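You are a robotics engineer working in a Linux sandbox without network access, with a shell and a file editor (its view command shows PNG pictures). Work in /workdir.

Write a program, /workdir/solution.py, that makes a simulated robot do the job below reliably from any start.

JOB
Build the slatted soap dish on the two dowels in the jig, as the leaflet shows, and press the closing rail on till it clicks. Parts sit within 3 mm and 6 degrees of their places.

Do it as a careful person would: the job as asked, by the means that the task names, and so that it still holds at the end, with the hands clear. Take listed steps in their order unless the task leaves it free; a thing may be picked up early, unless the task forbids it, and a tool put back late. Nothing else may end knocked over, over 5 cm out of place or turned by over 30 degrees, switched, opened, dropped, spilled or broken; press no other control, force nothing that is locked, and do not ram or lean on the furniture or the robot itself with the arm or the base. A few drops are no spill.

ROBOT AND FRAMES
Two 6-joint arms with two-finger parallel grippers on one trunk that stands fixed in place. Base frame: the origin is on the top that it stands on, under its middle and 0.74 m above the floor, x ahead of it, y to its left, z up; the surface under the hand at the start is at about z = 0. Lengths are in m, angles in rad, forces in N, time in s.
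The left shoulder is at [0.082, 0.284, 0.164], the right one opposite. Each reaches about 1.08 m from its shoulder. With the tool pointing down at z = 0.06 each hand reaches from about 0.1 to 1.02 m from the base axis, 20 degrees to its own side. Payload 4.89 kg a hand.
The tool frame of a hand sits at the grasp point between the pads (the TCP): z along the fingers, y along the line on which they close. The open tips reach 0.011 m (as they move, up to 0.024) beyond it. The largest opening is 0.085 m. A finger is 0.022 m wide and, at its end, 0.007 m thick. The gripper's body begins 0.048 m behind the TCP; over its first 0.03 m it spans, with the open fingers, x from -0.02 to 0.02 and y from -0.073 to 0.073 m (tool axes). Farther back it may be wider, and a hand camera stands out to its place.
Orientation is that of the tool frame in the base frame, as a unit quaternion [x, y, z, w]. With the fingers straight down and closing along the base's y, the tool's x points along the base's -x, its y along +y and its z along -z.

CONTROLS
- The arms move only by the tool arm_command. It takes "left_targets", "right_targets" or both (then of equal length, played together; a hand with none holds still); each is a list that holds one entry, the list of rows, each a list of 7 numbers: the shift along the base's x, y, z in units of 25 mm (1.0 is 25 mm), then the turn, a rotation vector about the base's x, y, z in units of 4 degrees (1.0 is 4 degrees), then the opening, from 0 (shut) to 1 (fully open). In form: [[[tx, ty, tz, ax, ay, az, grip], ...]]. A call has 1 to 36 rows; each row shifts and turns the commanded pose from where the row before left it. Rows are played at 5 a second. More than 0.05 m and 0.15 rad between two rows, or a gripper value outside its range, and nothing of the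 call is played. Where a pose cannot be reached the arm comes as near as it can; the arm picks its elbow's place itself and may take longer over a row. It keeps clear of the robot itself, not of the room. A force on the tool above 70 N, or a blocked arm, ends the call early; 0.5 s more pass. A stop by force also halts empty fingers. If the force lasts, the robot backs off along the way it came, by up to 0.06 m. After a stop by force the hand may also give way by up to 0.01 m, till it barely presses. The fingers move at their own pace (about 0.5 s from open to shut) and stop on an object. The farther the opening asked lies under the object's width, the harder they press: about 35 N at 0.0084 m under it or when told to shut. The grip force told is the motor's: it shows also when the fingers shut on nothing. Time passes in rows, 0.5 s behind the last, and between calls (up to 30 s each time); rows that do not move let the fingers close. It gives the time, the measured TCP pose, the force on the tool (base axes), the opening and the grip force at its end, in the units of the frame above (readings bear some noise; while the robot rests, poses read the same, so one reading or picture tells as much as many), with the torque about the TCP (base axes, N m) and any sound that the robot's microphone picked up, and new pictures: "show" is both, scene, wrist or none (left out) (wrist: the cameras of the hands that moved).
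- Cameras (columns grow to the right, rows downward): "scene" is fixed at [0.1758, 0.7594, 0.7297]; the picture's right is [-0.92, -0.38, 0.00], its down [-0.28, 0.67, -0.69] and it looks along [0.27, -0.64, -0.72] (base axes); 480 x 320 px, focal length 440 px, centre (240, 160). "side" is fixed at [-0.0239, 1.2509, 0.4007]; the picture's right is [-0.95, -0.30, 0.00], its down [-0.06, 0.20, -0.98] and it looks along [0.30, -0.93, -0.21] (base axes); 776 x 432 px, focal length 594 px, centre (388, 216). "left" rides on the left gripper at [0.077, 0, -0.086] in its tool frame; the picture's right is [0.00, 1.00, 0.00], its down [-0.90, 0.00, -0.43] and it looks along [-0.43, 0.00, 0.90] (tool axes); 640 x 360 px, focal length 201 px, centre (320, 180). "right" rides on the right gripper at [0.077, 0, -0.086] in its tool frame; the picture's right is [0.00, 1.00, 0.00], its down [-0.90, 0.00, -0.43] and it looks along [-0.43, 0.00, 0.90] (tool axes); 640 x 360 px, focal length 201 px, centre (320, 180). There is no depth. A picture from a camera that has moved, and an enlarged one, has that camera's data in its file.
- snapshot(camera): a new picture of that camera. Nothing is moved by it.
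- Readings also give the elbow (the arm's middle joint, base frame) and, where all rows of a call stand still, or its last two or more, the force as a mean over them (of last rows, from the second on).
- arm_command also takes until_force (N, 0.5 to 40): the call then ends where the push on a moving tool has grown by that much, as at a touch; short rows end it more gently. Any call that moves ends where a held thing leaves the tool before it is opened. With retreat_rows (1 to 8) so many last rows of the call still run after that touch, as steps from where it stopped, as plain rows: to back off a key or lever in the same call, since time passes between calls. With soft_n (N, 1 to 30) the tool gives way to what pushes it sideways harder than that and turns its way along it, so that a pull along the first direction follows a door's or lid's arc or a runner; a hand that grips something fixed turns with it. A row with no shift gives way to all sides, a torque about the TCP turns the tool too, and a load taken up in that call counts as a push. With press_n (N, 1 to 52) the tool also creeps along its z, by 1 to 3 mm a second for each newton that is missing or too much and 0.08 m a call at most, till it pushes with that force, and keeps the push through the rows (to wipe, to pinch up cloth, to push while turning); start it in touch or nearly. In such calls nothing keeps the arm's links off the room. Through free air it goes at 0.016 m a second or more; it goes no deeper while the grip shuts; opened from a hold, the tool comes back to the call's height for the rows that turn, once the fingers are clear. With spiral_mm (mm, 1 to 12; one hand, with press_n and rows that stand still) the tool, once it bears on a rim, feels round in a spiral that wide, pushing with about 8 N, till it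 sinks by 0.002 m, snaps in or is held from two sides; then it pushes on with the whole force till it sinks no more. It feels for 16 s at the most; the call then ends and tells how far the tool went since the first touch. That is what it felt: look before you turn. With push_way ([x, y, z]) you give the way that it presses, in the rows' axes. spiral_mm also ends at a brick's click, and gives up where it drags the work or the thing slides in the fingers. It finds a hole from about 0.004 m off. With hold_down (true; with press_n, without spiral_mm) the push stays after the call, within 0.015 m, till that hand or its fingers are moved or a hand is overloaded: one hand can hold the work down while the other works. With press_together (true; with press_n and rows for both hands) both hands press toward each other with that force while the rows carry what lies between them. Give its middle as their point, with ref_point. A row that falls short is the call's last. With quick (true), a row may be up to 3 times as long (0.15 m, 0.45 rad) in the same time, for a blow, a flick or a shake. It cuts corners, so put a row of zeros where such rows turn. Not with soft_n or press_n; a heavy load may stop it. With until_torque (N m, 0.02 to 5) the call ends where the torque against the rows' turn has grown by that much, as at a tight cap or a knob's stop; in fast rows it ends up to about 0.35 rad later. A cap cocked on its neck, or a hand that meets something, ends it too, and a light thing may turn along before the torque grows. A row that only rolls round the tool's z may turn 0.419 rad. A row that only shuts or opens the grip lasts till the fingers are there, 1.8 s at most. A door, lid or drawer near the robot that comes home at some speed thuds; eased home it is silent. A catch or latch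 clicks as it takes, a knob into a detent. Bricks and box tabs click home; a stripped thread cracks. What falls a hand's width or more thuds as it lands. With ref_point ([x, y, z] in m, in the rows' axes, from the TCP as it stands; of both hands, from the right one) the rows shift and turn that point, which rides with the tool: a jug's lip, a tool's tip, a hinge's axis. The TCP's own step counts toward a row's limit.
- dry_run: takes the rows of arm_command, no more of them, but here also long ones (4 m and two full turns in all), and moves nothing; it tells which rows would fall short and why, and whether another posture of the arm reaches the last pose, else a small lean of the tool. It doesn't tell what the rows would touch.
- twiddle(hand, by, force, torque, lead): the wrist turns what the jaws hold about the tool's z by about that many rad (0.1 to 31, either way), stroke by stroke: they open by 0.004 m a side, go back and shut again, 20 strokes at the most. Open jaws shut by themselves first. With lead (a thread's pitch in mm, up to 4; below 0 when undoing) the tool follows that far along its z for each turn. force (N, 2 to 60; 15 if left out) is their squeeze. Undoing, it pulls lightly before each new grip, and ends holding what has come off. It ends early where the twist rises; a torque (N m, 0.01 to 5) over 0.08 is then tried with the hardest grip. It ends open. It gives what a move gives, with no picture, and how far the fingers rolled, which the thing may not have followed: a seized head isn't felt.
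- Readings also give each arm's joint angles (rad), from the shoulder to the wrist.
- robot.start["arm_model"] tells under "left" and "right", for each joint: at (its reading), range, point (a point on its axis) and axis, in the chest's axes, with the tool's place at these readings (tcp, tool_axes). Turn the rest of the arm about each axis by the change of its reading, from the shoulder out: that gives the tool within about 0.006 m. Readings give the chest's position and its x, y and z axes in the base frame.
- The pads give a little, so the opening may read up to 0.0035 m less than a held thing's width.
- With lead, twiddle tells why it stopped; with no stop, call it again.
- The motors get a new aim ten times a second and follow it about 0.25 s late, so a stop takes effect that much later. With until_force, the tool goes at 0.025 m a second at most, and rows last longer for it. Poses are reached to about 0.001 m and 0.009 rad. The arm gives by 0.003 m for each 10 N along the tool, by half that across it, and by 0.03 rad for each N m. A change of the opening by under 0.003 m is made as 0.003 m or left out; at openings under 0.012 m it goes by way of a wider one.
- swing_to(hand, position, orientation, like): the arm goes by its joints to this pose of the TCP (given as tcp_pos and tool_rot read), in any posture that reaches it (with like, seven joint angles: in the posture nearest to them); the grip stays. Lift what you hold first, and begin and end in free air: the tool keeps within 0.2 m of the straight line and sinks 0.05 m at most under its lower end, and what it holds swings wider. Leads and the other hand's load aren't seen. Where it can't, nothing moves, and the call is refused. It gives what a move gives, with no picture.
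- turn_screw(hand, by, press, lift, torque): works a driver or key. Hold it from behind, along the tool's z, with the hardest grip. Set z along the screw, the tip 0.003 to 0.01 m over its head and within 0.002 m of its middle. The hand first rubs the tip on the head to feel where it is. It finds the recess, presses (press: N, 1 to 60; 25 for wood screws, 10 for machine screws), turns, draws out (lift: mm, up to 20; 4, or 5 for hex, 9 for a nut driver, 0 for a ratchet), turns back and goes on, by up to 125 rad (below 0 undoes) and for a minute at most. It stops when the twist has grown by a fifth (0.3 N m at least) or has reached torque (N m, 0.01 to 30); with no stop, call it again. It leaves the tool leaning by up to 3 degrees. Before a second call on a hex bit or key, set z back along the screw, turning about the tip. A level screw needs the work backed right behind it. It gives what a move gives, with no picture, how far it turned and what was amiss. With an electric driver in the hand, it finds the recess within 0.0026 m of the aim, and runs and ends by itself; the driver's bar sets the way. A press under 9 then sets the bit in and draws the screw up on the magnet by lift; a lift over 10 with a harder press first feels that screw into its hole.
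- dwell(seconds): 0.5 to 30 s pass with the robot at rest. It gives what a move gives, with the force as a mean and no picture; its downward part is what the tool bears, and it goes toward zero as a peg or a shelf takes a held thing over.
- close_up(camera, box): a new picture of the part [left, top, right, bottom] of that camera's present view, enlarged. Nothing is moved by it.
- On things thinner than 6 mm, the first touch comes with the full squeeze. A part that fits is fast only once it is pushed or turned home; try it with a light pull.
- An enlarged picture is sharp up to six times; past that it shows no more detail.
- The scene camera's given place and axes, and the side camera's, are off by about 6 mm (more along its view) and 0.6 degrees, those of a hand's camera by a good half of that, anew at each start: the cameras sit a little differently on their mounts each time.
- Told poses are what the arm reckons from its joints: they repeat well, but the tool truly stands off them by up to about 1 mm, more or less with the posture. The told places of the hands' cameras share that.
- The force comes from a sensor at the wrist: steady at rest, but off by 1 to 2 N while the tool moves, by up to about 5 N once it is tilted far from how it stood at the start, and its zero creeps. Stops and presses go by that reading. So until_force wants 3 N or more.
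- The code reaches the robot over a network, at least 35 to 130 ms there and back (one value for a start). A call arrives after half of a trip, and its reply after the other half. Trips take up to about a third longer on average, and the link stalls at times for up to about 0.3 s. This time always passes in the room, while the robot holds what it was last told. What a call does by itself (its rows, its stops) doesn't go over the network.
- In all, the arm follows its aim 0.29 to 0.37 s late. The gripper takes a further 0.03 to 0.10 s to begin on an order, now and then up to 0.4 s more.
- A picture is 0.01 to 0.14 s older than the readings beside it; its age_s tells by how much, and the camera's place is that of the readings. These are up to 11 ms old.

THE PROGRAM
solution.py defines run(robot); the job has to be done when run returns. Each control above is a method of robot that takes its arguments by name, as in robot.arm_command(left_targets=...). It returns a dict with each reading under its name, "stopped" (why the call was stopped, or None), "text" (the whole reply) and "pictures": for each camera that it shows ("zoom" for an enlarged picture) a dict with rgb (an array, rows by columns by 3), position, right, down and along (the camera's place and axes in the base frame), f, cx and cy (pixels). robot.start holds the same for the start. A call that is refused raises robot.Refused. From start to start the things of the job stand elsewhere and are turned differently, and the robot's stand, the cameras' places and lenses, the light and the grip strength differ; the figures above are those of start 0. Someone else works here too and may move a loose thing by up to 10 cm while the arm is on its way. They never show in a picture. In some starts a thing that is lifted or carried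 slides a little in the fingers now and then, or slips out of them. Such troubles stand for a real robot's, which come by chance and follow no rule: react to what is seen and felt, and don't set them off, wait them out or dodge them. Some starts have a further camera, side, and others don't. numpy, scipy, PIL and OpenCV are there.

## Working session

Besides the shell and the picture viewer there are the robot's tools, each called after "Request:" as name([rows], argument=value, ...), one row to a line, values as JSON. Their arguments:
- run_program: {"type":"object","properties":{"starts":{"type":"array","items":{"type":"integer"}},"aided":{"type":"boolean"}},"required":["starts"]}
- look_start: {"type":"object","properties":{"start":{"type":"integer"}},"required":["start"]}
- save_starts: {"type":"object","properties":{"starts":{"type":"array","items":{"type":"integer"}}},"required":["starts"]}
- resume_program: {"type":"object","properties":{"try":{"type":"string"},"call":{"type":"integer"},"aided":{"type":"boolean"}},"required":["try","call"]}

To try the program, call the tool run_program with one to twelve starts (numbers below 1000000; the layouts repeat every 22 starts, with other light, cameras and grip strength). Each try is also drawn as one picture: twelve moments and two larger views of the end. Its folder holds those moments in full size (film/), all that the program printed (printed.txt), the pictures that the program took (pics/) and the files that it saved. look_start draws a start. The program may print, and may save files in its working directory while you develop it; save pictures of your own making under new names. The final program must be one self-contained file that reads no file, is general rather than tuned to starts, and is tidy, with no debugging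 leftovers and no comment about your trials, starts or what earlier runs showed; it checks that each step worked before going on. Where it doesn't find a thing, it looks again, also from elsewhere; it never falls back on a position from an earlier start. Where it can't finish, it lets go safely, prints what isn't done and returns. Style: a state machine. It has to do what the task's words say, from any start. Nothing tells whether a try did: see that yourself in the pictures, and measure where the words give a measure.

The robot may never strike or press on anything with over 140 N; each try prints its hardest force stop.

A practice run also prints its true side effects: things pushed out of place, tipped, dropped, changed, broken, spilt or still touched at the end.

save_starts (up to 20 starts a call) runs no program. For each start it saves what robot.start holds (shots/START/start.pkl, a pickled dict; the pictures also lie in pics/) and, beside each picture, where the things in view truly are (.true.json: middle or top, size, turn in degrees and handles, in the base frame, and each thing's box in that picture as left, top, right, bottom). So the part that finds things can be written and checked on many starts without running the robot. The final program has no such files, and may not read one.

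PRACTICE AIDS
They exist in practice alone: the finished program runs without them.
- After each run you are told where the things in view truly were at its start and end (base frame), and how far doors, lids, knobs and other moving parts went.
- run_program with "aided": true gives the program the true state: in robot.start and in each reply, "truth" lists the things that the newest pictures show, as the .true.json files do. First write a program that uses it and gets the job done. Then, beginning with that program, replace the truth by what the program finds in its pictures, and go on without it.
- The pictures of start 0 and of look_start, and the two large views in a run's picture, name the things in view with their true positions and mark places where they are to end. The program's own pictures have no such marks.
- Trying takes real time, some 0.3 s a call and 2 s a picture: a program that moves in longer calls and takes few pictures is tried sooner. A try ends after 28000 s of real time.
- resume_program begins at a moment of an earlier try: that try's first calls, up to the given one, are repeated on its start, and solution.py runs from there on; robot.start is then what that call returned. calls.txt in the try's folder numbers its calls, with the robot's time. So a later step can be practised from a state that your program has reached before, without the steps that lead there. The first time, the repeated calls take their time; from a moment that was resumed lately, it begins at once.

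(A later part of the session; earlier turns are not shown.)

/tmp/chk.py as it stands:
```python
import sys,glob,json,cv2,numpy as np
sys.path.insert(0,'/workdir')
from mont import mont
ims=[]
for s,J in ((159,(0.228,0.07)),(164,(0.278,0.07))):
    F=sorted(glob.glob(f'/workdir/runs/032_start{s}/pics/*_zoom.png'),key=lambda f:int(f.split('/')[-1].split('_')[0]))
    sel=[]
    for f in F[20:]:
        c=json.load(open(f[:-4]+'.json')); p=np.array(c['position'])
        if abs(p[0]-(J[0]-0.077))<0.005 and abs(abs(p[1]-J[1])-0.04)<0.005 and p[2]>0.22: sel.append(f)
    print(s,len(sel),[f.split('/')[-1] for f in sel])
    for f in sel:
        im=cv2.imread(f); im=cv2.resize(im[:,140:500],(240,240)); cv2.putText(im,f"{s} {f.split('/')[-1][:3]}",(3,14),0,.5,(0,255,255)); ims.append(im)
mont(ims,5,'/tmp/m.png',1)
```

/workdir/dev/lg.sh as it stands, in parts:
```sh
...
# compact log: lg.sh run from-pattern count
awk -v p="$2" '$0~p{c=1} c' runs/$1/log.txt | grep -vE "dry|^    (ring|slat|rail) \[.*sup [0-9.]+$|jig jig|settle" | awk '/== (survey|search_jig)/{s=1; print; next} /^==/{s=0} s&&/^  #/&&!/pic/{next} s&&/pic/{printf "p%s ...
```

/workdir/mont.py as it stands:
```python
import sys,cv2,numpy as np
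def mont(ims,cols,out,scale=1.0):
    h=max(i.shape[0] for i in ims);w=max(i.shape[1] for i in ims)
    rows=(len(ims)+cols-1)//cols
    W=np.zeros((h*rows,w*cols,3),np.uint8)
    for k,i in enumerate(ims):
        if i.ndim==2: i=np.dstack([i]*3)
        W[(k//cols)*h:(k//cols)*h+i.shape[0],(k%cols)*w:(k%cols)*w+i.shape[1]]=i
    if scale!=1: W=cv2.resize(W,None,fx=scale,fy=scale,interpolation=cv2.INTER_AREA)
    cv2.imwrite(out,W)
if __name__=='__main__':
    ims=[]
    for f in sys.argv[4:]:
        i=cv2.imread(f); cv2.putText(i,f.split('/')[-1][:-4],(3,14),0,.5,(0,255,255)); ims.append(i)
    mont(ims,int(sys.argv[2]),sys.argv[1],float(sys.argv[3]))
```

View /tmp/m.png

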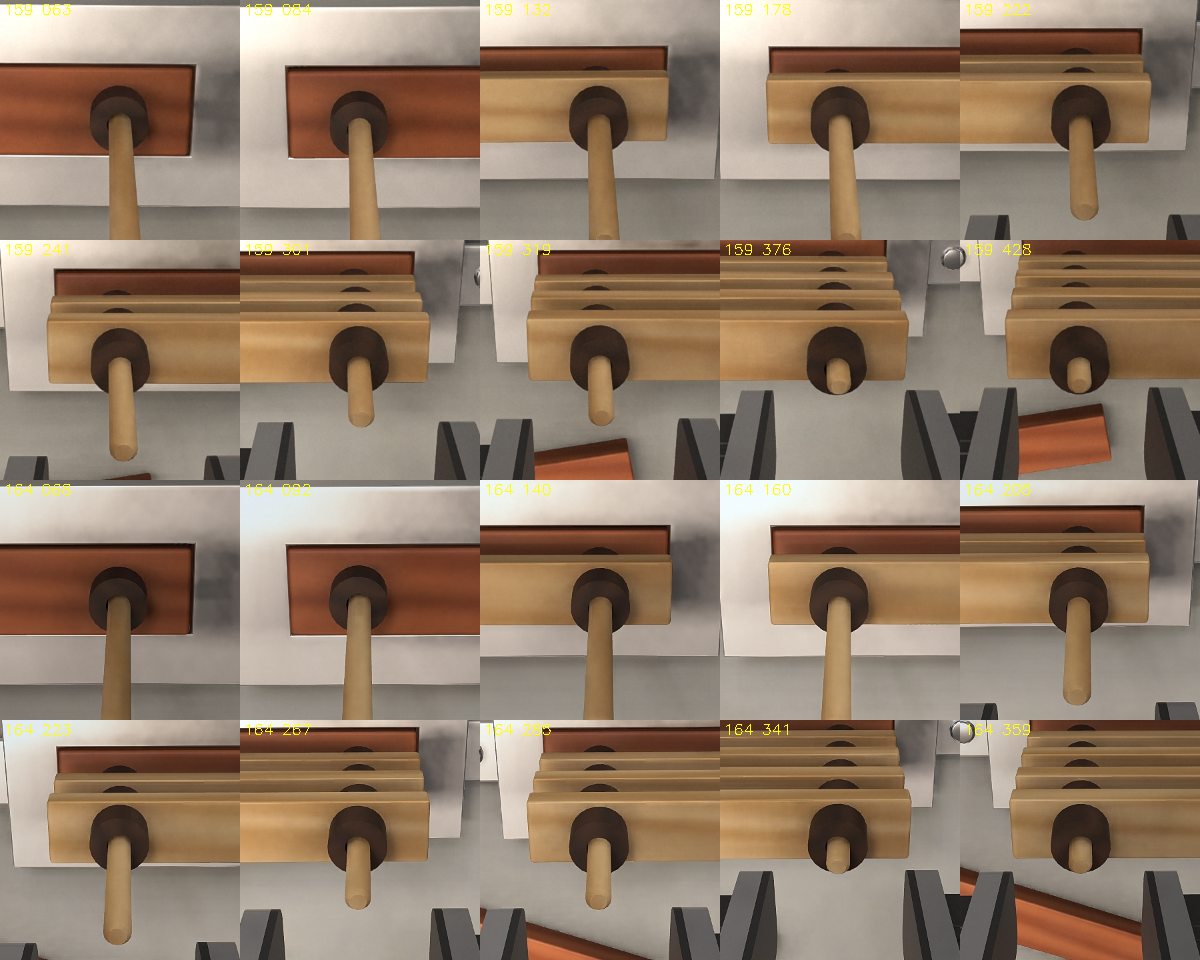

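Request:
run_program(starts=[166,167,168,169,170,171,172,173,174,175])

```text
start 166: the program ran to its end; ended at 544 s after 341 calls; force stops 0; side effects: none; picture: runs/033_start166/film.png
truly, at the start (base frame, m): spacer ring middle [0.198, 0.17, 0.005], turned 19.0 degrees; spacer ring middle [0.397, -0.026, 0.005], turned -129.0 degrees; dish slat middle [0.117, 0.311, 0.004], turned -173.0 degrees; spacer ring middle [0.288, -0.165, 0.005], turned 130.0 degrees; spacer ring middle [0.148, 0.134, 0.005], turned 135.0 degrees; dish slat middle [0.307, 0.343, 0.004], turned -87.0 degrees; spacer ring middle [0.256, -0.063, 0.005], turned -97.0 degrees; spacer ring middle [0.296, -0.024, 0.005], turned -57.0 degrees; dish slat middle [0.398, 0.217, 0.004], turned -50.0 degrees; spacer ring middle [0.339, -0.139, 0.005], turned -151.0 degrees; spacer ring middle [0.211, -0.041, 0.005], turned -35.0 degrees; dish slat middle [0.139, 0.058, 0.004], turned -170.0 degrees; spacer ring middle [0.201, -0.119, 0.005], turned -100.0 degrees; spacer ring middle [0.286, 0.234, 0.005], turned -149.0 degrees; closing rail middle [0.389, 0.099, 0.006], turned 39.0 degrees; leaflet middle [0.568, 0.05, 0.133], turned -93.0 degrees
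truly, at the end (base frame, m): spacer ring middle [0.279, 0.08, 0.025], turned 26.0 degrees; spacer ring middle [0.278, 0.08, 0.078], turned -129.0 degrees; dish slat middle [0.278, 0.119, 0.087], turned 90.0 degrees; spacer ring middle [0.278, 0.079, 0.096], turned -140.0 degrees; dish slat middle [0.278, 0.12, 0.069], turned -90.0 degrees; spacer ring middle [0.279, 0.08, 0.061], turned -98.0 degrees; spacer ring middle [0.278, 0.08, 0.043], turned -58.0 degrees; dish slat middle [0.279, 0.119, 0.052], turned -90.0 degrees; spacer ring middle [0.278, 0.16, 0.096], turned -69.0 degrees; spacer ring middle [0.279, 0.159, 0.061], turned 24.0 degrees; dish slat middle [0.278, 0.119, 0.034], turned 90.0 degrees; spacer ring middle [0.279, 0.159, 0.078], turned -10.0 degrees; spacer ring middle [0.279, 0.159, 0.025], turned -43.0 degrees; closing rail middle [0.278, 0.12, 0.109], turned 90.0 degrees; dowelled rail middle [0.278, 0.12, 0.059], turned -90.0 degrees; leaflet middle [0.568, 0.05, 0.133], turned -93.0 degrees
the soap dish is built

start 167: the program ran to its end; ended at 592 s after 381 calls; force stops 0; side effects: none; picture: runs/033_start167/film.png
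truly, at the start (base frame, m): spacer ring middle [0.444, -0.038, 0.005], turned -53.0 degrees; spacer ring middle [0.254, 0.075, 0.005], turned -45.0 degrees; dish slat middle [0.056, 0.169, 0.004], turned 142.0 degrees; spacer ring middle [0.313, -0.027, 0.005], turned 2.0 degrees; spacer ring middle [0.436, 0.002, 0.005], turned 114.0 degrees; dish slat middle [0.346, 0.41, 0.004], turned -89.0 degrees; spacer ring middle [0.205, 0.176, 0.005], turned -143.0 degrees; spacer ring middle [0.49, -0.019, 0.005], turned -158.0 degrees; dish slat middle [0.268, 0.206, 0.004], turned -79.0 degrees; spacer ring middle [0.196, 0.126, 0.005], turned 40.0 degrees; spacer ring middle [0.32, -0.134, 0.005], turned -23.0 degrees; dish slat middle [0.266, 0.403, 0.004], turned 123.0 degrees; spacer ring middle [0.403, -0.072, 0.005], turned 96.0 degrees; spacer ring middle [0.206, -0.013, 0.005], turned 165.0 degrees; closing rail middle [0.433, 0.125, 0.006], turned -120.0 degrees; leaflet middle [0.627, 0.091, 0.133], turned -90.0 degrees
truly, at the end (base frame, m): spacer ring middle [0.328, 0.079, 0.078], turned -54.0 degrees; spacer ring middle [0.328, 0.159, 0.025], turned -44.0 degrees; dish slat middle [0.329, 0.12, 0.069], turned 90.0 degrees; spacer ring middle [0.328, 0.08, 0.025], turned 3.0 degrees; spacer ring middle [0.328, 0.16, 0.078], turned -157.0 degrees; dish slat middle [0.328, 0.119, 0.052], turned -90.0 degrees; spacer ring middle [0.328, 0.159, 0.061], turned -54.0 degrees; spacer ring middle [0.328, 0.079, 0.096], turned -158.0 degrees; dish slat middle [0.328, 0.119, 0.034], turned -90.0 degrees; spacer ring middle [0.328, 0.079, 0.043], turned 44.0 degrees; spacer ring middle [0.328, 0.16, 0.096], turned 68.0 degrees; dish slat middle [0.328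, 0.12, 0.087], turned 90.0 degrees; spacer ring middle [0.329, 0.08, 0.061], turned 111.0 degrees; spacer ring middle [0.328, 0.159, 0.043], turned 158.0 degrees; closing rail middle [0.328, 0.12, 0.109], turned 90.0 degrees; dowelled rail middle [0.328, 0.12, 0.059], turned -90.0 degrees
aim, part 4: stopped in row 5 (left hand): the held thing left the tool; the commanded pose is now the measured one
the soap dish is built

start 168: the program ran to its end; ended at 554 s after 379 calls; force stops 0; side effects: none; picture: runs/033_start168/film.png
truly, at the start (base frame, m): spacer ring middle [0.266, 0.095, 0.005], turned 176.0 degrees; spacer ring middle [0.428, 0.079, 0.005], turned 103.0 degrees; dish slat middle [0.212, 0.124, 0.004], turned 89.0 degrees; spacer ring middle [0.406, -0.019, 0.005], turned -120.0 degrees; spacer ring middle [0.474, -0.069, 0.005], turned 146.0 degrees; dish slat middle [0.131, 0.294, 0.004], turned 82.0 degrees; spacer ring middle [0.471, 0.032, 0.005], turned 60.0 degrees; spacer ring middle [0.302, -0.025, 0.005], turned 94.0 degrees; dish slat middle [0.241, 0.262, 0.004], turned -132.0 degrees; spacer ring middle [0.484, 0.094, 0.005], turned 173.0 degrees; spacer ring middle [0.255, -0.05, 0.005], turned -171.0 degrees; dish slat middle [0.406, 0.366, 0.004], turned -82.0 degrees; spacer ring middle [0.376, -0.061, 0.005], turned -57.0 degrees; spacer ring middle [0.42, -0.08, 0.005], turned -51.0 degrees; closing rail middle [0.449, 0.158, 0.006], turned -7.0 degrees; leaflet middle [0.631, 0.126, 0.133], turned -89.0 degrees
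truly, at the end (base frame, m): spacer ring middle [0.329, 0.16, 0.025], turned 175.0 degrees; spacer ring middle [0.329, 0.159, 0.043], turned -159.0 degrees; dish slat middle [0.329, 0.12, 0.034], turned -90.0 degrees; spacer ring middle [0.329, 0.16, 0.061], turned -21.0 degrees; spacer ring middle [0.328, 0.08, 0.096], turned 160.0 degrees; dish slat middle [0.328, 0.12, 0.087], turned 90.0 degrees; spacer ring middle [0.329, 0.08, 0.061], turned 82.0 degrees; spacer ring middle [0.329, 0.08, 0.025], turned 99.0 degrees; dish slat middle [0.329, 0.12, 0.069], turned 90.0 degrees; spacer ring middle [0.329, 0.08, 0.043], turned 172.0 degrees; spacer ring middle [0.329, 0.16, 0.078], turned -81.0 degrees; dish slat middle [0.329, 0.119, 0.052], turned -90.0 degrees; spacer ring middle [0.329, 0.079, 0.078], turned -90.0 degrees; spacer ring middle [0.329, 0.16, 0.096], turned 38.0 degrees; closing rail middle [0.328, 0.12, 0.109], turned -90.0 degrees; dowelled rail middle [0.328, 0.12, 0.059], turned -90.0 degrees
the soap dish is built

start 169: the program ran to its end; ended at 538 s after 357 calls; force stops 0; side effects: none; picture: runs/033_start169/film.png
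truly, at the start (base frame, m): spacer ring middle [0.34, -0.095, 0.005], turned 14.0 degrees; spacer ring middle [0.235, -0.008, 0.005], turned -7.0 degrees; dish slat middle [0.173, 0.302, 0.004], turned -4.0 degrees; spacer ring middle [0.282, -0.116, 0.005], turned 76.0 degrees; spacer ring middle [0.373, -0.049, 0.005], turned -161.0 degrees; dish slat middle [0.123, 0.111, 0.004], turned 180.0 degrees; spacer ring middle [0.416, -0.035, 0.005], turned -153.0 degrees; spacer ring middle [0.192, 0.037, 0.005], turned -152.0 degrees; dish slat middle [0.417, 0.103, 0.004], turned -87.0 degrees; spacer ring middle [0.384, 0.212, 0.005], turned 154.0 degrees; spacer ring middle [0.151, -0.16, 0.005], turned -173.0 degrees; dish slat middle [0.382, 0.35, 0.004], turned 23.0 degrees; spacer ring middle [0.24, 0.196, 0.005], turned 80.0 degrees; spacer ring middle [0.226, -0.127, 0.005], turned -2.0 degrees; closing rail middle [0.365, 0.065, 0.006], turned -94.0 degrees; display soap middle [0.588, 0.395, 0.037], turned -81.0 degrees
truly, at the end (base frame, m): spacer ring middle [0.279, 0.11, 0.043], turned 127.0 degrees; spacer ring middle [0.278, 0.109, 0.025], turned -22.0 degrees; dish slat middle [0.278, 0.07, 0.087], turned -90.0 degrees; spacer ring middle [0.278, 0.03, 0.061], turned 54.0 degrees; spacer ring middle [0.279, 0.029, 0.043], turned -158.0 degrees; dish slat middle [0.279, 0.07, 0.034], turned 90.0 degrees; spacer ring middle [0.278, 0.029, 0.096], turned -68.0 degrees; spacer ring middle [0.279, 0.03, 0.025], turned -174.0 degrees; dish slat middle [0.278, 0.069, 0.069], turned -90.0 degrees; spacer ring middle [0.278, 0.109, 0.061], turned -114.0 degrees; spacer ring middle [0.279, 0.11, 0.096], turned -82.0 degrees; dish slat middle [0.279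, 0.069, 0.052], turned -90.0 degrees; spacer ring middle [0.278, 0.11, 0.078], turned 160.0 degrees; spacer ring middle [0.278, 0.029, 0.078], turned -2.0 degrees; closing rail middle [0.278, 0.07, 0.109], turned 90.0 degrees; dowelled rail middle [0.278, 0.07, 0.059], turned -90.0 degrees
the ring has slid in the fingers
the soap dish is built

start 170: the program ran to its end; ended at 526 s after 347 calls; force stops 0; side effects: none; picture: runs/033_start170/film.png
truly, at the start (base frame, m): spacer ring middle [0.241, 0.185, 0.005], turned -65.0 degrees; spacer ring middle [0.27, 0.056, 0.005], turned -61.0 degrees; dish slat middle [0.216, 0.278, 0.004], turned 162.0 degrees; spacer ring middle [0.239, -0.102, 0.005], turned -82.0 degrees; spacer ring middle [0.463, 0.155, 0.005], turned -175.0 degrees; dish slat middle [0.428, 0.06, 0.004], turned 104.0 degrees; spacer ring middle [0.401, -0.028, 0.005], turned 117.0 degrees; spacer ring middle [0.374, -0.102, 0.005], turned 22.0 degrees; dish slat middle [0.496, 0.394, 0.004], turned 92.0 degrees; spacer ring middle [0.27, -0.034, 0.005], turned 126.0 degrees; spacer ring middle [0.428, -0.087, 0.005], turned -27.0 degrees; dish slat middle [0.456, 0.278, 0.004], turned 92.0 degrees; spacer ring middle [0.273, 0.012, 0.005], turned 16.0 degrees; spacer ring middle [0.342, -0.028, 0.005], turned -35.0 degrees; closing rail middle [0.531, -0.187, 0.006], turned 155.0 degrees; leaflet middle [0.627, 0.127, 0.133], turned -91.0 degrees
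truly, at the end (base frame, m): spacer ring middle [0.328, 0.16, 0.043], turned 12.0 degrees; spacer ring middle [0.328, 0.08, 0.025], turned -51.0 degrees; dish slat middle [0.328, 0.12, 0.087], turned 90.0 degrees; spacer ring middle [0.328, 0.08, 0.096], turned -82.0 degrees; spacer ring middle [0.328, 0.08, 0.043], turned -174.0 degrees; dish slat middle [0.328, 0.12, 0.034], turned 90.0 degrees; spacer ring middle [0.328, 0.159, 0.078], turned -155.0 degrees; spacer ring middle [0.328, 0.08, 0.078], turned 22.0 degrees; dish slat middle [0.328, 0.12, 0.069], turned 90.0 degrees; spacer ring middle [0.328, 0.16, 0.061], turned -146.0 degrees; spacer ring middle [0.328, 0.159, 0.096], turned 66.0 degrees; dish slat middle [0.328, 0.12, 0.052], turned 90.0 degrees; spacer ring middle [0.328, 0.159, 0.025], turned 3.0 degrees; spacer ring middle [0.328, 0.08, 0.061], turned -34.0 degrees; closing rail middle [0.328, 0.12, 0.109], turned 90.0 degrees; dowelled rail middle [0.328, 0.12, 0.059], turned -90.0 degrees
the soap dish is built

start 171: the program ran to its end; ended at 621 s after 388 calls; force stops 0; side effects: none; picture: runs/033_start171/film.png
truly, at the start (base frame, m): spacer ring middle [0.254, 0.173, 0.005], turned -81.0 degrees; spacer ring middle [0.272, -0.067, 0.005], turned 154.0 degrees; dish slat middle [0.213, 0.29, 0.004], turned -178.0 degrees; spacer ring middle [0.258, 0.209, 0.005], turned -150.0 degrees; spacer ring middle [0.257, -0.027, 0.005], turned 172.0 degrees; dish slat middle [0.21, 0.396, 0.004], turned 114.0 degrees; spacer ring middle [0.393, 0.21, 0.005], turned 156.0 degrees; spacer ring middle [0.491, 0.078, 0.005], turned 107.0 degrees; dish slat middle [0.348, 0.42, 0.004], turned -74.0 degrees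; spacer ring middle [0.454, 0.077, 0.005], turned -127.0 degrees; spacer ring middle [0.479, 0.032, 0.005], turned -76.0 degrees; dish slat middle [0.462, 0.359, 0.004], turned -120.0 degrees; spacer ring middle [0.467, -0.131, 0.005], turned 112.0 degrees; spacer ring middle [0.349, 0.277, 0.005], turned 88.0 degrees; closing rail middle [0.406, 0.098, 0.006], turned 86.0 degrees; display soap middle [0.638, 0.445, 0.037], turned -81.0 degrees
truly, at the end (base frame, m): spacer ring middle [0.328, 0.079, 0.096], turned -80.0 degrees; dish slat middle [0.329, 0.12, 0.069], turned 90.0 degrees; spacer ring middle [0.328, 0.159, 0.096], turned -83.0 degrees; dish slat middle [0.328, 0.119, 0.087], turned 90.0 degrees; spacer ring middle [0.329, 0.159, 0.025], turned 161.0 degrees; spacer ring middle [0.328, 0.079, 0.078], turned 110.0 degrees; dish slat middle [0.329, 0.119, 0.052], turned -90.0 degrees; spacer ring middle [0.329, 0.079, 0.061], turned -127.0 degrees; spacer ring middle [0.328, 0.159, 0.078], turned -79.0 degrees; dish slat middle [0.329, 0.119, 0.034], turned 90.0 degrees; spacer ring middle [0.329, 0.159, 0.061], turned -143.0 degrees; spacer ring middle [0.328, 0.08, 0.025], turned 88.0 degrees; closing rail middle [0.328, 0.12, 0.109], turned 90.0 degrees; dowelled rail middle [0.328, 0.12, 0.059], turned -90.0 degrees; leaflet middle [0.623, 0.104, 0.133], turned -90.0 degrees; letter holder middle [0.338, -0.705, 0.008], turned -90.0 degrees
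pick_up, part 5: the fingers did not close on the ring
the soap dish is built

start 172: the program ran to its end; ended at 595 s after 356 calls; force stops 0; side effects: none; picture: runs/033_start172/film.png
truly, at the start (base frame, m): spacer ring middle [0.273, -0.133, 0.005], turned 18.0 degrees; spacer ring middle [0.245, -0.074, 0.005], turned 85.0 degrees; dish slat middle [0.18, 0.212, 0.004], turned 141.0 degrees; spacer ring middle [0.4, 0.073, 0.005], turned -143.0 degrees; spacer ring middle [0.457, 0.199, 0.005], turned -69.0 degrees; dish slat middle [0.324, 0.307, 0.004], turned 127.0 degrees; spacer ring middle [0.331, -0.033, 0.005], turned 99.0 degrees; spacer ring middle [0.185, 0.097, 0.005], turned 147.0 degrees; dish slat middle [0.485, 0.422, 0.004], turned -151.0 degrees; spacer ring middle [0.405, -0.026, 0.005], turned -14.0 degrees; spacer ring middle [0.248, 0.127, 0.005], turned -9.0 degrees; dish slat middle [0.441, 0.028, 0.004], turned -172.0 degrees; spacer ring middle [0.349, -0.131, 0.005], turned -81.0 degrees; spacer ring middle [0.381, 0.146, 0.005], turned 53.0 degrees; closing rail middle [0.493, -0.194, 0.006], turned -138.0 degrees; leaflet middle [0.622, 0.12, 0.133], turned -90.0 degrees
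truly, at the end (base frame, m): spacer ring middle [0.328, 0.08, 0.078], turned 32.0 degrees; spacer ring middle [0.328, 0.16, 0.078], turned 158.0 degrees; dish slat middle [0.328, 0.12, 0.087], turned 90.0 degrees; spacer ring middle [0.328, 0.16, 0.096], turned 22.0 degrees; spacer ring middle [0.328, 0.08, 0.043], turned -68.0 degrees; dish slat middle [0.328, 0.119, 0.052], turned 90.0 degrees; spacer ring middle [0.329, 0.08, 0.061], turned 99.0 degrees; spacer ring middle [0.328, 0.159, 0.043], turned -120.0 degrees; dish slat middle [0.328, 0.12, 0.069], turned 90.0 degrees; spacer ring middle [0.328, 0.16, 0.061], turned 80.0 degrees; spacer ring middle [0.329, 0.08, 0.025], turned -15.0 degrees; dish slat middle [0.328, 0.12, 0.034], turned 90.0 degrees; spacer ring middle [0.328, 0.08, 0.096], turned -112.0 degrees; spacer ring middle [0.328, 0.16, 0.025], turned -158.0 degrees; closing rail middle [0.328, 0.12, 0.109], turned 90.0 degrees; dowelled rail middle [0.328, 0.12, 0.059], turned -90.0 degrees
the ring is not where it was seen
the soap dish is built

start 173: the program ran to its end; ended at 623 s after 417 calls; force stops 0; side effects: none; picture: runs/033_start173/film.png
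truly, at the start (base frame, m): spacer ring middle [0.325, -0.112, 0.005], turned -150.0 degrees; spacer ring middle [0.38, 0.176, 0.005], turned 40.0 degrees; dish slat middle [0.142, 0.302, 0.004], turned -26.0 degrees; spacer ring middle [0.313, -0.071, 0.005], turned 6.0 degrees; spacer ring middle [0.373, 0.005, 0.005], turned 6.0 degrees; dish slat middle [0.236, 0.256, 0.004], turned 87.0 degrees; spacer ring middle [0.272, 0.053, 0.005], turned 3.0 degrees; spacer ring middle [0.475, -0.115, 0.005], turned 102.0 degrees; dish slat middle [0.286, 0.391, 0.004], turned 70.0 degrees; spacer ring middle [0.364, -0.114, 0.005], turned -153.0 degrees; spacer ring middle [0.244, 0.163, 0.005], turned 142.0 degrees; dish slat middle [0.444, 0.359, 0.004], turned -168.0 degrees; spacer ring middle [0.418, -0.064, 0.005], turned 18.0 degrees; spacer ring middle [0.224, 0.026, 0.005], turned -7.0 degrees; closing rail middle [0.457, 0.168, 0.006], turned 83.0 degrees; leaflet middle [0.629, 0.13, 0.133], turned -91.0 degrees
truly, at the end (base frame, m): spacer ring middle [0.329, 0.08, 0.078], turned -173.0 degrees; spacer ring middle [0.328, 0.079, 0.025], turned 66.0 degrees; dish slat middle [0.329, 0.119, 0.087], turned -90.0 degrees; spacer ring middle [0.329, 0.159, 0.078], turned 97.0 degrees; spacer ring middle [0.328, 0.159, 0.025], turned 20.0 degrees; dish slat middle [0.329, 0.119, 0.052], turned -90.0 degrees; spacer ring middle [0.329, 0.159, 0.043], turned 99.0 degrees; spacer ring middle [0.328, 0.079, 0.096], turned 106.0 degrees; dish slat middle [0.329, 0.12, 0.069], turned -90.0 degrees; spacer ring middle [0.328, 0.159, 0.096], turned -76.0 degrees; spacer ring middle [0.329, 0.159, 0.061], turned -172.0 degrees; dish slat middle [0.328, 0.119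, 0.034], turned 90.0 degrees; spacer ring middle [0.329, 0.079, 0.061], turned 41.0 degrees; closing rail middle [0.328, 0.12, 0.109], turned -90.0 degrees; dowelled rail middle [0.328, 0.12, 0.059], turned -90.0 degrees; leaflet middle [0.629, 0.13, 0.133], turned -91.0 degrees
pick_up, part 2: the fingers did not close on the ring
aim, part 3: stopped in row 8 (left hand): the held thing left the tool; the commanded pose is now the measured one
the soap dish is built

start 174: the program ran to its end; ended at 560 s after 363 calls; force stops 0; side effects: none; picture: runs/033_start174/film.png
truly, at the start (base frame, m): spacer ring middle [0.277, -0.166, 0.005], turned -45.0 degrees; spacer ring middle [0.305, -0.073, 0.005], turned 122.0 degrees; dish slat middle [0.256, 0.371, 0.004], turned -172.0 degrees; spacer ring middle [0.165, -0.136, 0.005], turned -145.0 degrees; spacer ring middle [0.224, 0.002, 0.005], turned -134.0 degrees; dish slat middle [0.183, 0.119, 0.004], turned -150.0 degrees; spacer ring middle [0.266, -0.088, 0.005], turned -5.0 degrees; spacer ring middle [0.049, -0.116, 0.005], turned 108.0 degrees; dish slat middle [0.029, 0.17, 0.004], turned 79.0 degrees; spacer ring middle [0.243, -0.123, 0.005], turned -134.0 degrees; spacer ring middle [0.337, 0.148, 0.005], turned 23.0 degrees; dish slat middle [0.195, 0.251, 0.004], turned 66.0 degrees; spacer ring middle [0.34, 0.195, 0.005], turned -123.0 degrees; spacer ring middle [0.397, -0.14, 0.005], turned -7.0 degrees; closing rail middle [0.134, 0.007, 0.006], turned 154.0 degrees; leaflet middle [0.575, 0.041, 0.133], turned -90.0 degrees
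truly, at the end (base frame, m): spacer ring middle [0.278, 0.03, 0.078], turned -45.0 degrees; spacer ring middle [0.278, 0.03, 0.043], turned 124.0 degrees; dish slat middle [0.278, 0.07, 0.069], turned 90.0 degrees; spacer ring middle [0.278, 0.109, 0.078], turned -67.0 degrees; spacer ring middle [0.278, 0.029, 0.025], turned -135.0 degrees; dish slat middle [0.278, 0.07, 0.034], turned 90.0 degrees; spacer ring middle [0.278, 0.03, 0.061], turned -6.0 degrees; spacer ring middle [0.278, 0.03, 0.096], turned 100.0 degrees; dish slat middle [0.278, 0.069, 0.052], turned -90.0 degrees; spacer ring middle [0.278, 0.109, 0.061], turned -20.0 degrees; spacer ring middle [0.278, 0.11, 0.025], turned 36.0 degrees; dish slat middle [0.279, 0.07, 0.087], turned 90.0 degrees; spacer ring middle [0.278, 0.109, 0.043], turned -24.0 degrees; spacer ring middle [0.279, 0.109, 0.096], turned 82.0 degrees; closing rail middle [0.278, 0.07, 0.109], turned 90.0 degrees; dowelled rail middle [0.278, 0.07, 0.059], turned -90.0 degrees
the soap dish is built

start 175: the program ran to its end; ended at 547 s after 352 calls; force stops 0; side effects: none; picture: runs/033_start175/film.png
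truly, at the start (base frame, m): spacer ring middle [0.416, 0.112, 0.005], turned -14.0 degrees; spacer ring middle [0.345, -0.037, 0.005], turned 119.0 degrees; dish slat middle [0.265, 0.332, 0.004], turned -167.0 degrees; spacer ring middle [0.162, -0.054, 0.005], turned 36.0 degrees; spacer ring middle [0.297, 0.264, 0.005], turned -143.0 degrees; dish slat middle [0.232, 0.091, 0.004], turned -128.0 degrees; spacer ring middle [0.398, 0.163, 0.005], turned -120.0 degrees; spacer ring middle [0.222, -0.157, 0.005], turned 76.0 degrees; dish slat middle [0.447, 0.219, 0.004], turned -167.0 degrees; spacer ring middle [0.387, -0.098, 0.005], turned -39.0 degrees; spacer ring middle [0.244, -0.031, 0.005], turned -145.0 degrees; dish slat middle [0.405, 0.397, 0.004], turned -136.0 degrees; spacer ring middle [0.46, -0.175, 0.005], turned 61.0 degrees; spacer ring middle [0.469, 0.146, 0.005], turned 179.0 degrees; closing rail middle [0.408, 0.017, 0.006], turned -110.0 degrees; leaflet middle [0.622, 0.12, 0.133], turned -90.0 degrees
truly, at the end (base frame, m): spacer ring middle [0.328, 0.159, 0.043], turned 91.0 degrees; spacer ring middle [0.328, 0.079, 0.043], turned 113.0 degrees; dish slat middle [0.328, 0.119, 0.087], turned 90.0 degrees; spacer ring middle [0.329, 0.079, 0.078], turned 35.0 degrees; spacer ring middle [0.328, 0.079, 0.025], turned -145.0 degrees; dish slat middle [0.328, 0.119, 0.034], turned 90.0 degrees; spacer ring middle [0.328, 0.159, 0.078], turned 44.0 degrees; spacer ring middle [0.328, 0.159, 0.096], turned 156.0 degrees; dish slat middle [0.328, 0.119, 0.052], turned 90.0 degrees; spacer ring middle [0.328, 0.08, 0.061], turned -39.0 degrees; spacer ring middle [0.328, 0.159, 0.061], turned -57.0 degrees; dish slat middle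 [0.328, 0.119, 0.069], turned 90.0 degrees; spacer ring middle [0.328, 0.079, 0.096], turned 82.0 degrees; spacer ring middle [0.328, 0.159, 0.025], turned 179.0 degrees; closing rail middle [0.328, 0.12, 0.109], turned 90.0 degrees; dowelled rail middle [0.328, 0.12, 0.059], turned -90.0 degrees
aim, part 9: stopped in row 5 (left hand): the held thing left the tool; the commanded pose is now the measured one
the soap dish is built
```

```bash
cd /workdir; sed -i 's/for s,J in .*/for s,J in ((166,(0.278,0.12)),(171,(0.328,0.12)),(173,(0.328,0.12))):/; s/032_start/033_start/; s/for f in sel:/for f in sel[-2:]:/; s/mont(ims,5/mont(ims,6/; s/(240,240)/(210,210)/' /tmp/chk.py; python3 /tmp/chk.py; for d in runs/032_* runs/033_*; do cmp -s solution.py $d/solution.py || echo DIFF $d; done; cat runs/032_*/printed.txt runs/033_*/printed.txt | sed -E 's/^[a-z_]+, part [0-9]+: //; s/stopped in row [0-9]+ //; s/;.*//; s/(ring|slat|rail)/PART/' | sort | uniq -c
```

```text
166 10 ['068_zoom.png', '090_zoom.png', '136_zoom.png', '155_zoom.png', '199_zoom.png', '217_zoom.png', '261_zoom.png', '279_zoom.png', '339_zoom.png', '357_zoom.png']
171 10 ['068_zoom.png', '090_zoom.png', '138_zoom.png', '178_zoom.png', '222_zoom.png', '241_zoom.png', '300_zoom.png', '318_zoom.png', '374_zoom.png', '392_zoom.png']
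173 9 ['067_zoom.png', '182_zoom.png', '201_zoom.png', '264_zoom.png', '282_zoom.png', '342_zoom.png', '361_zoom.png', '417_zoom.png', '435_zoom.png']
      6 (left hand): the held thing left the tool
      2 the PART has slid in the fingers
      1 the PART is not where it was seen
      8 the fingers did not close on the PART
     22 the soap dish is built
```

View /tmp/m.png

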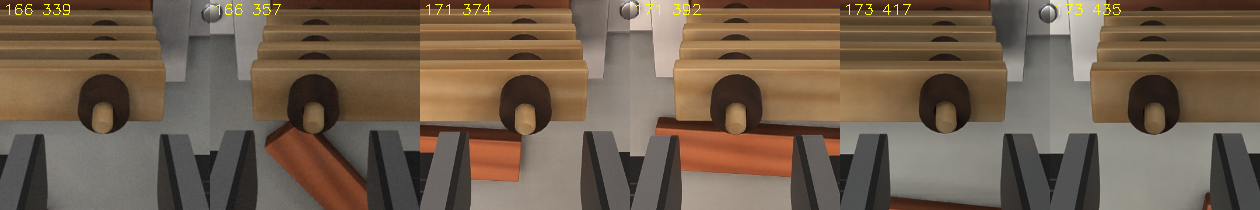

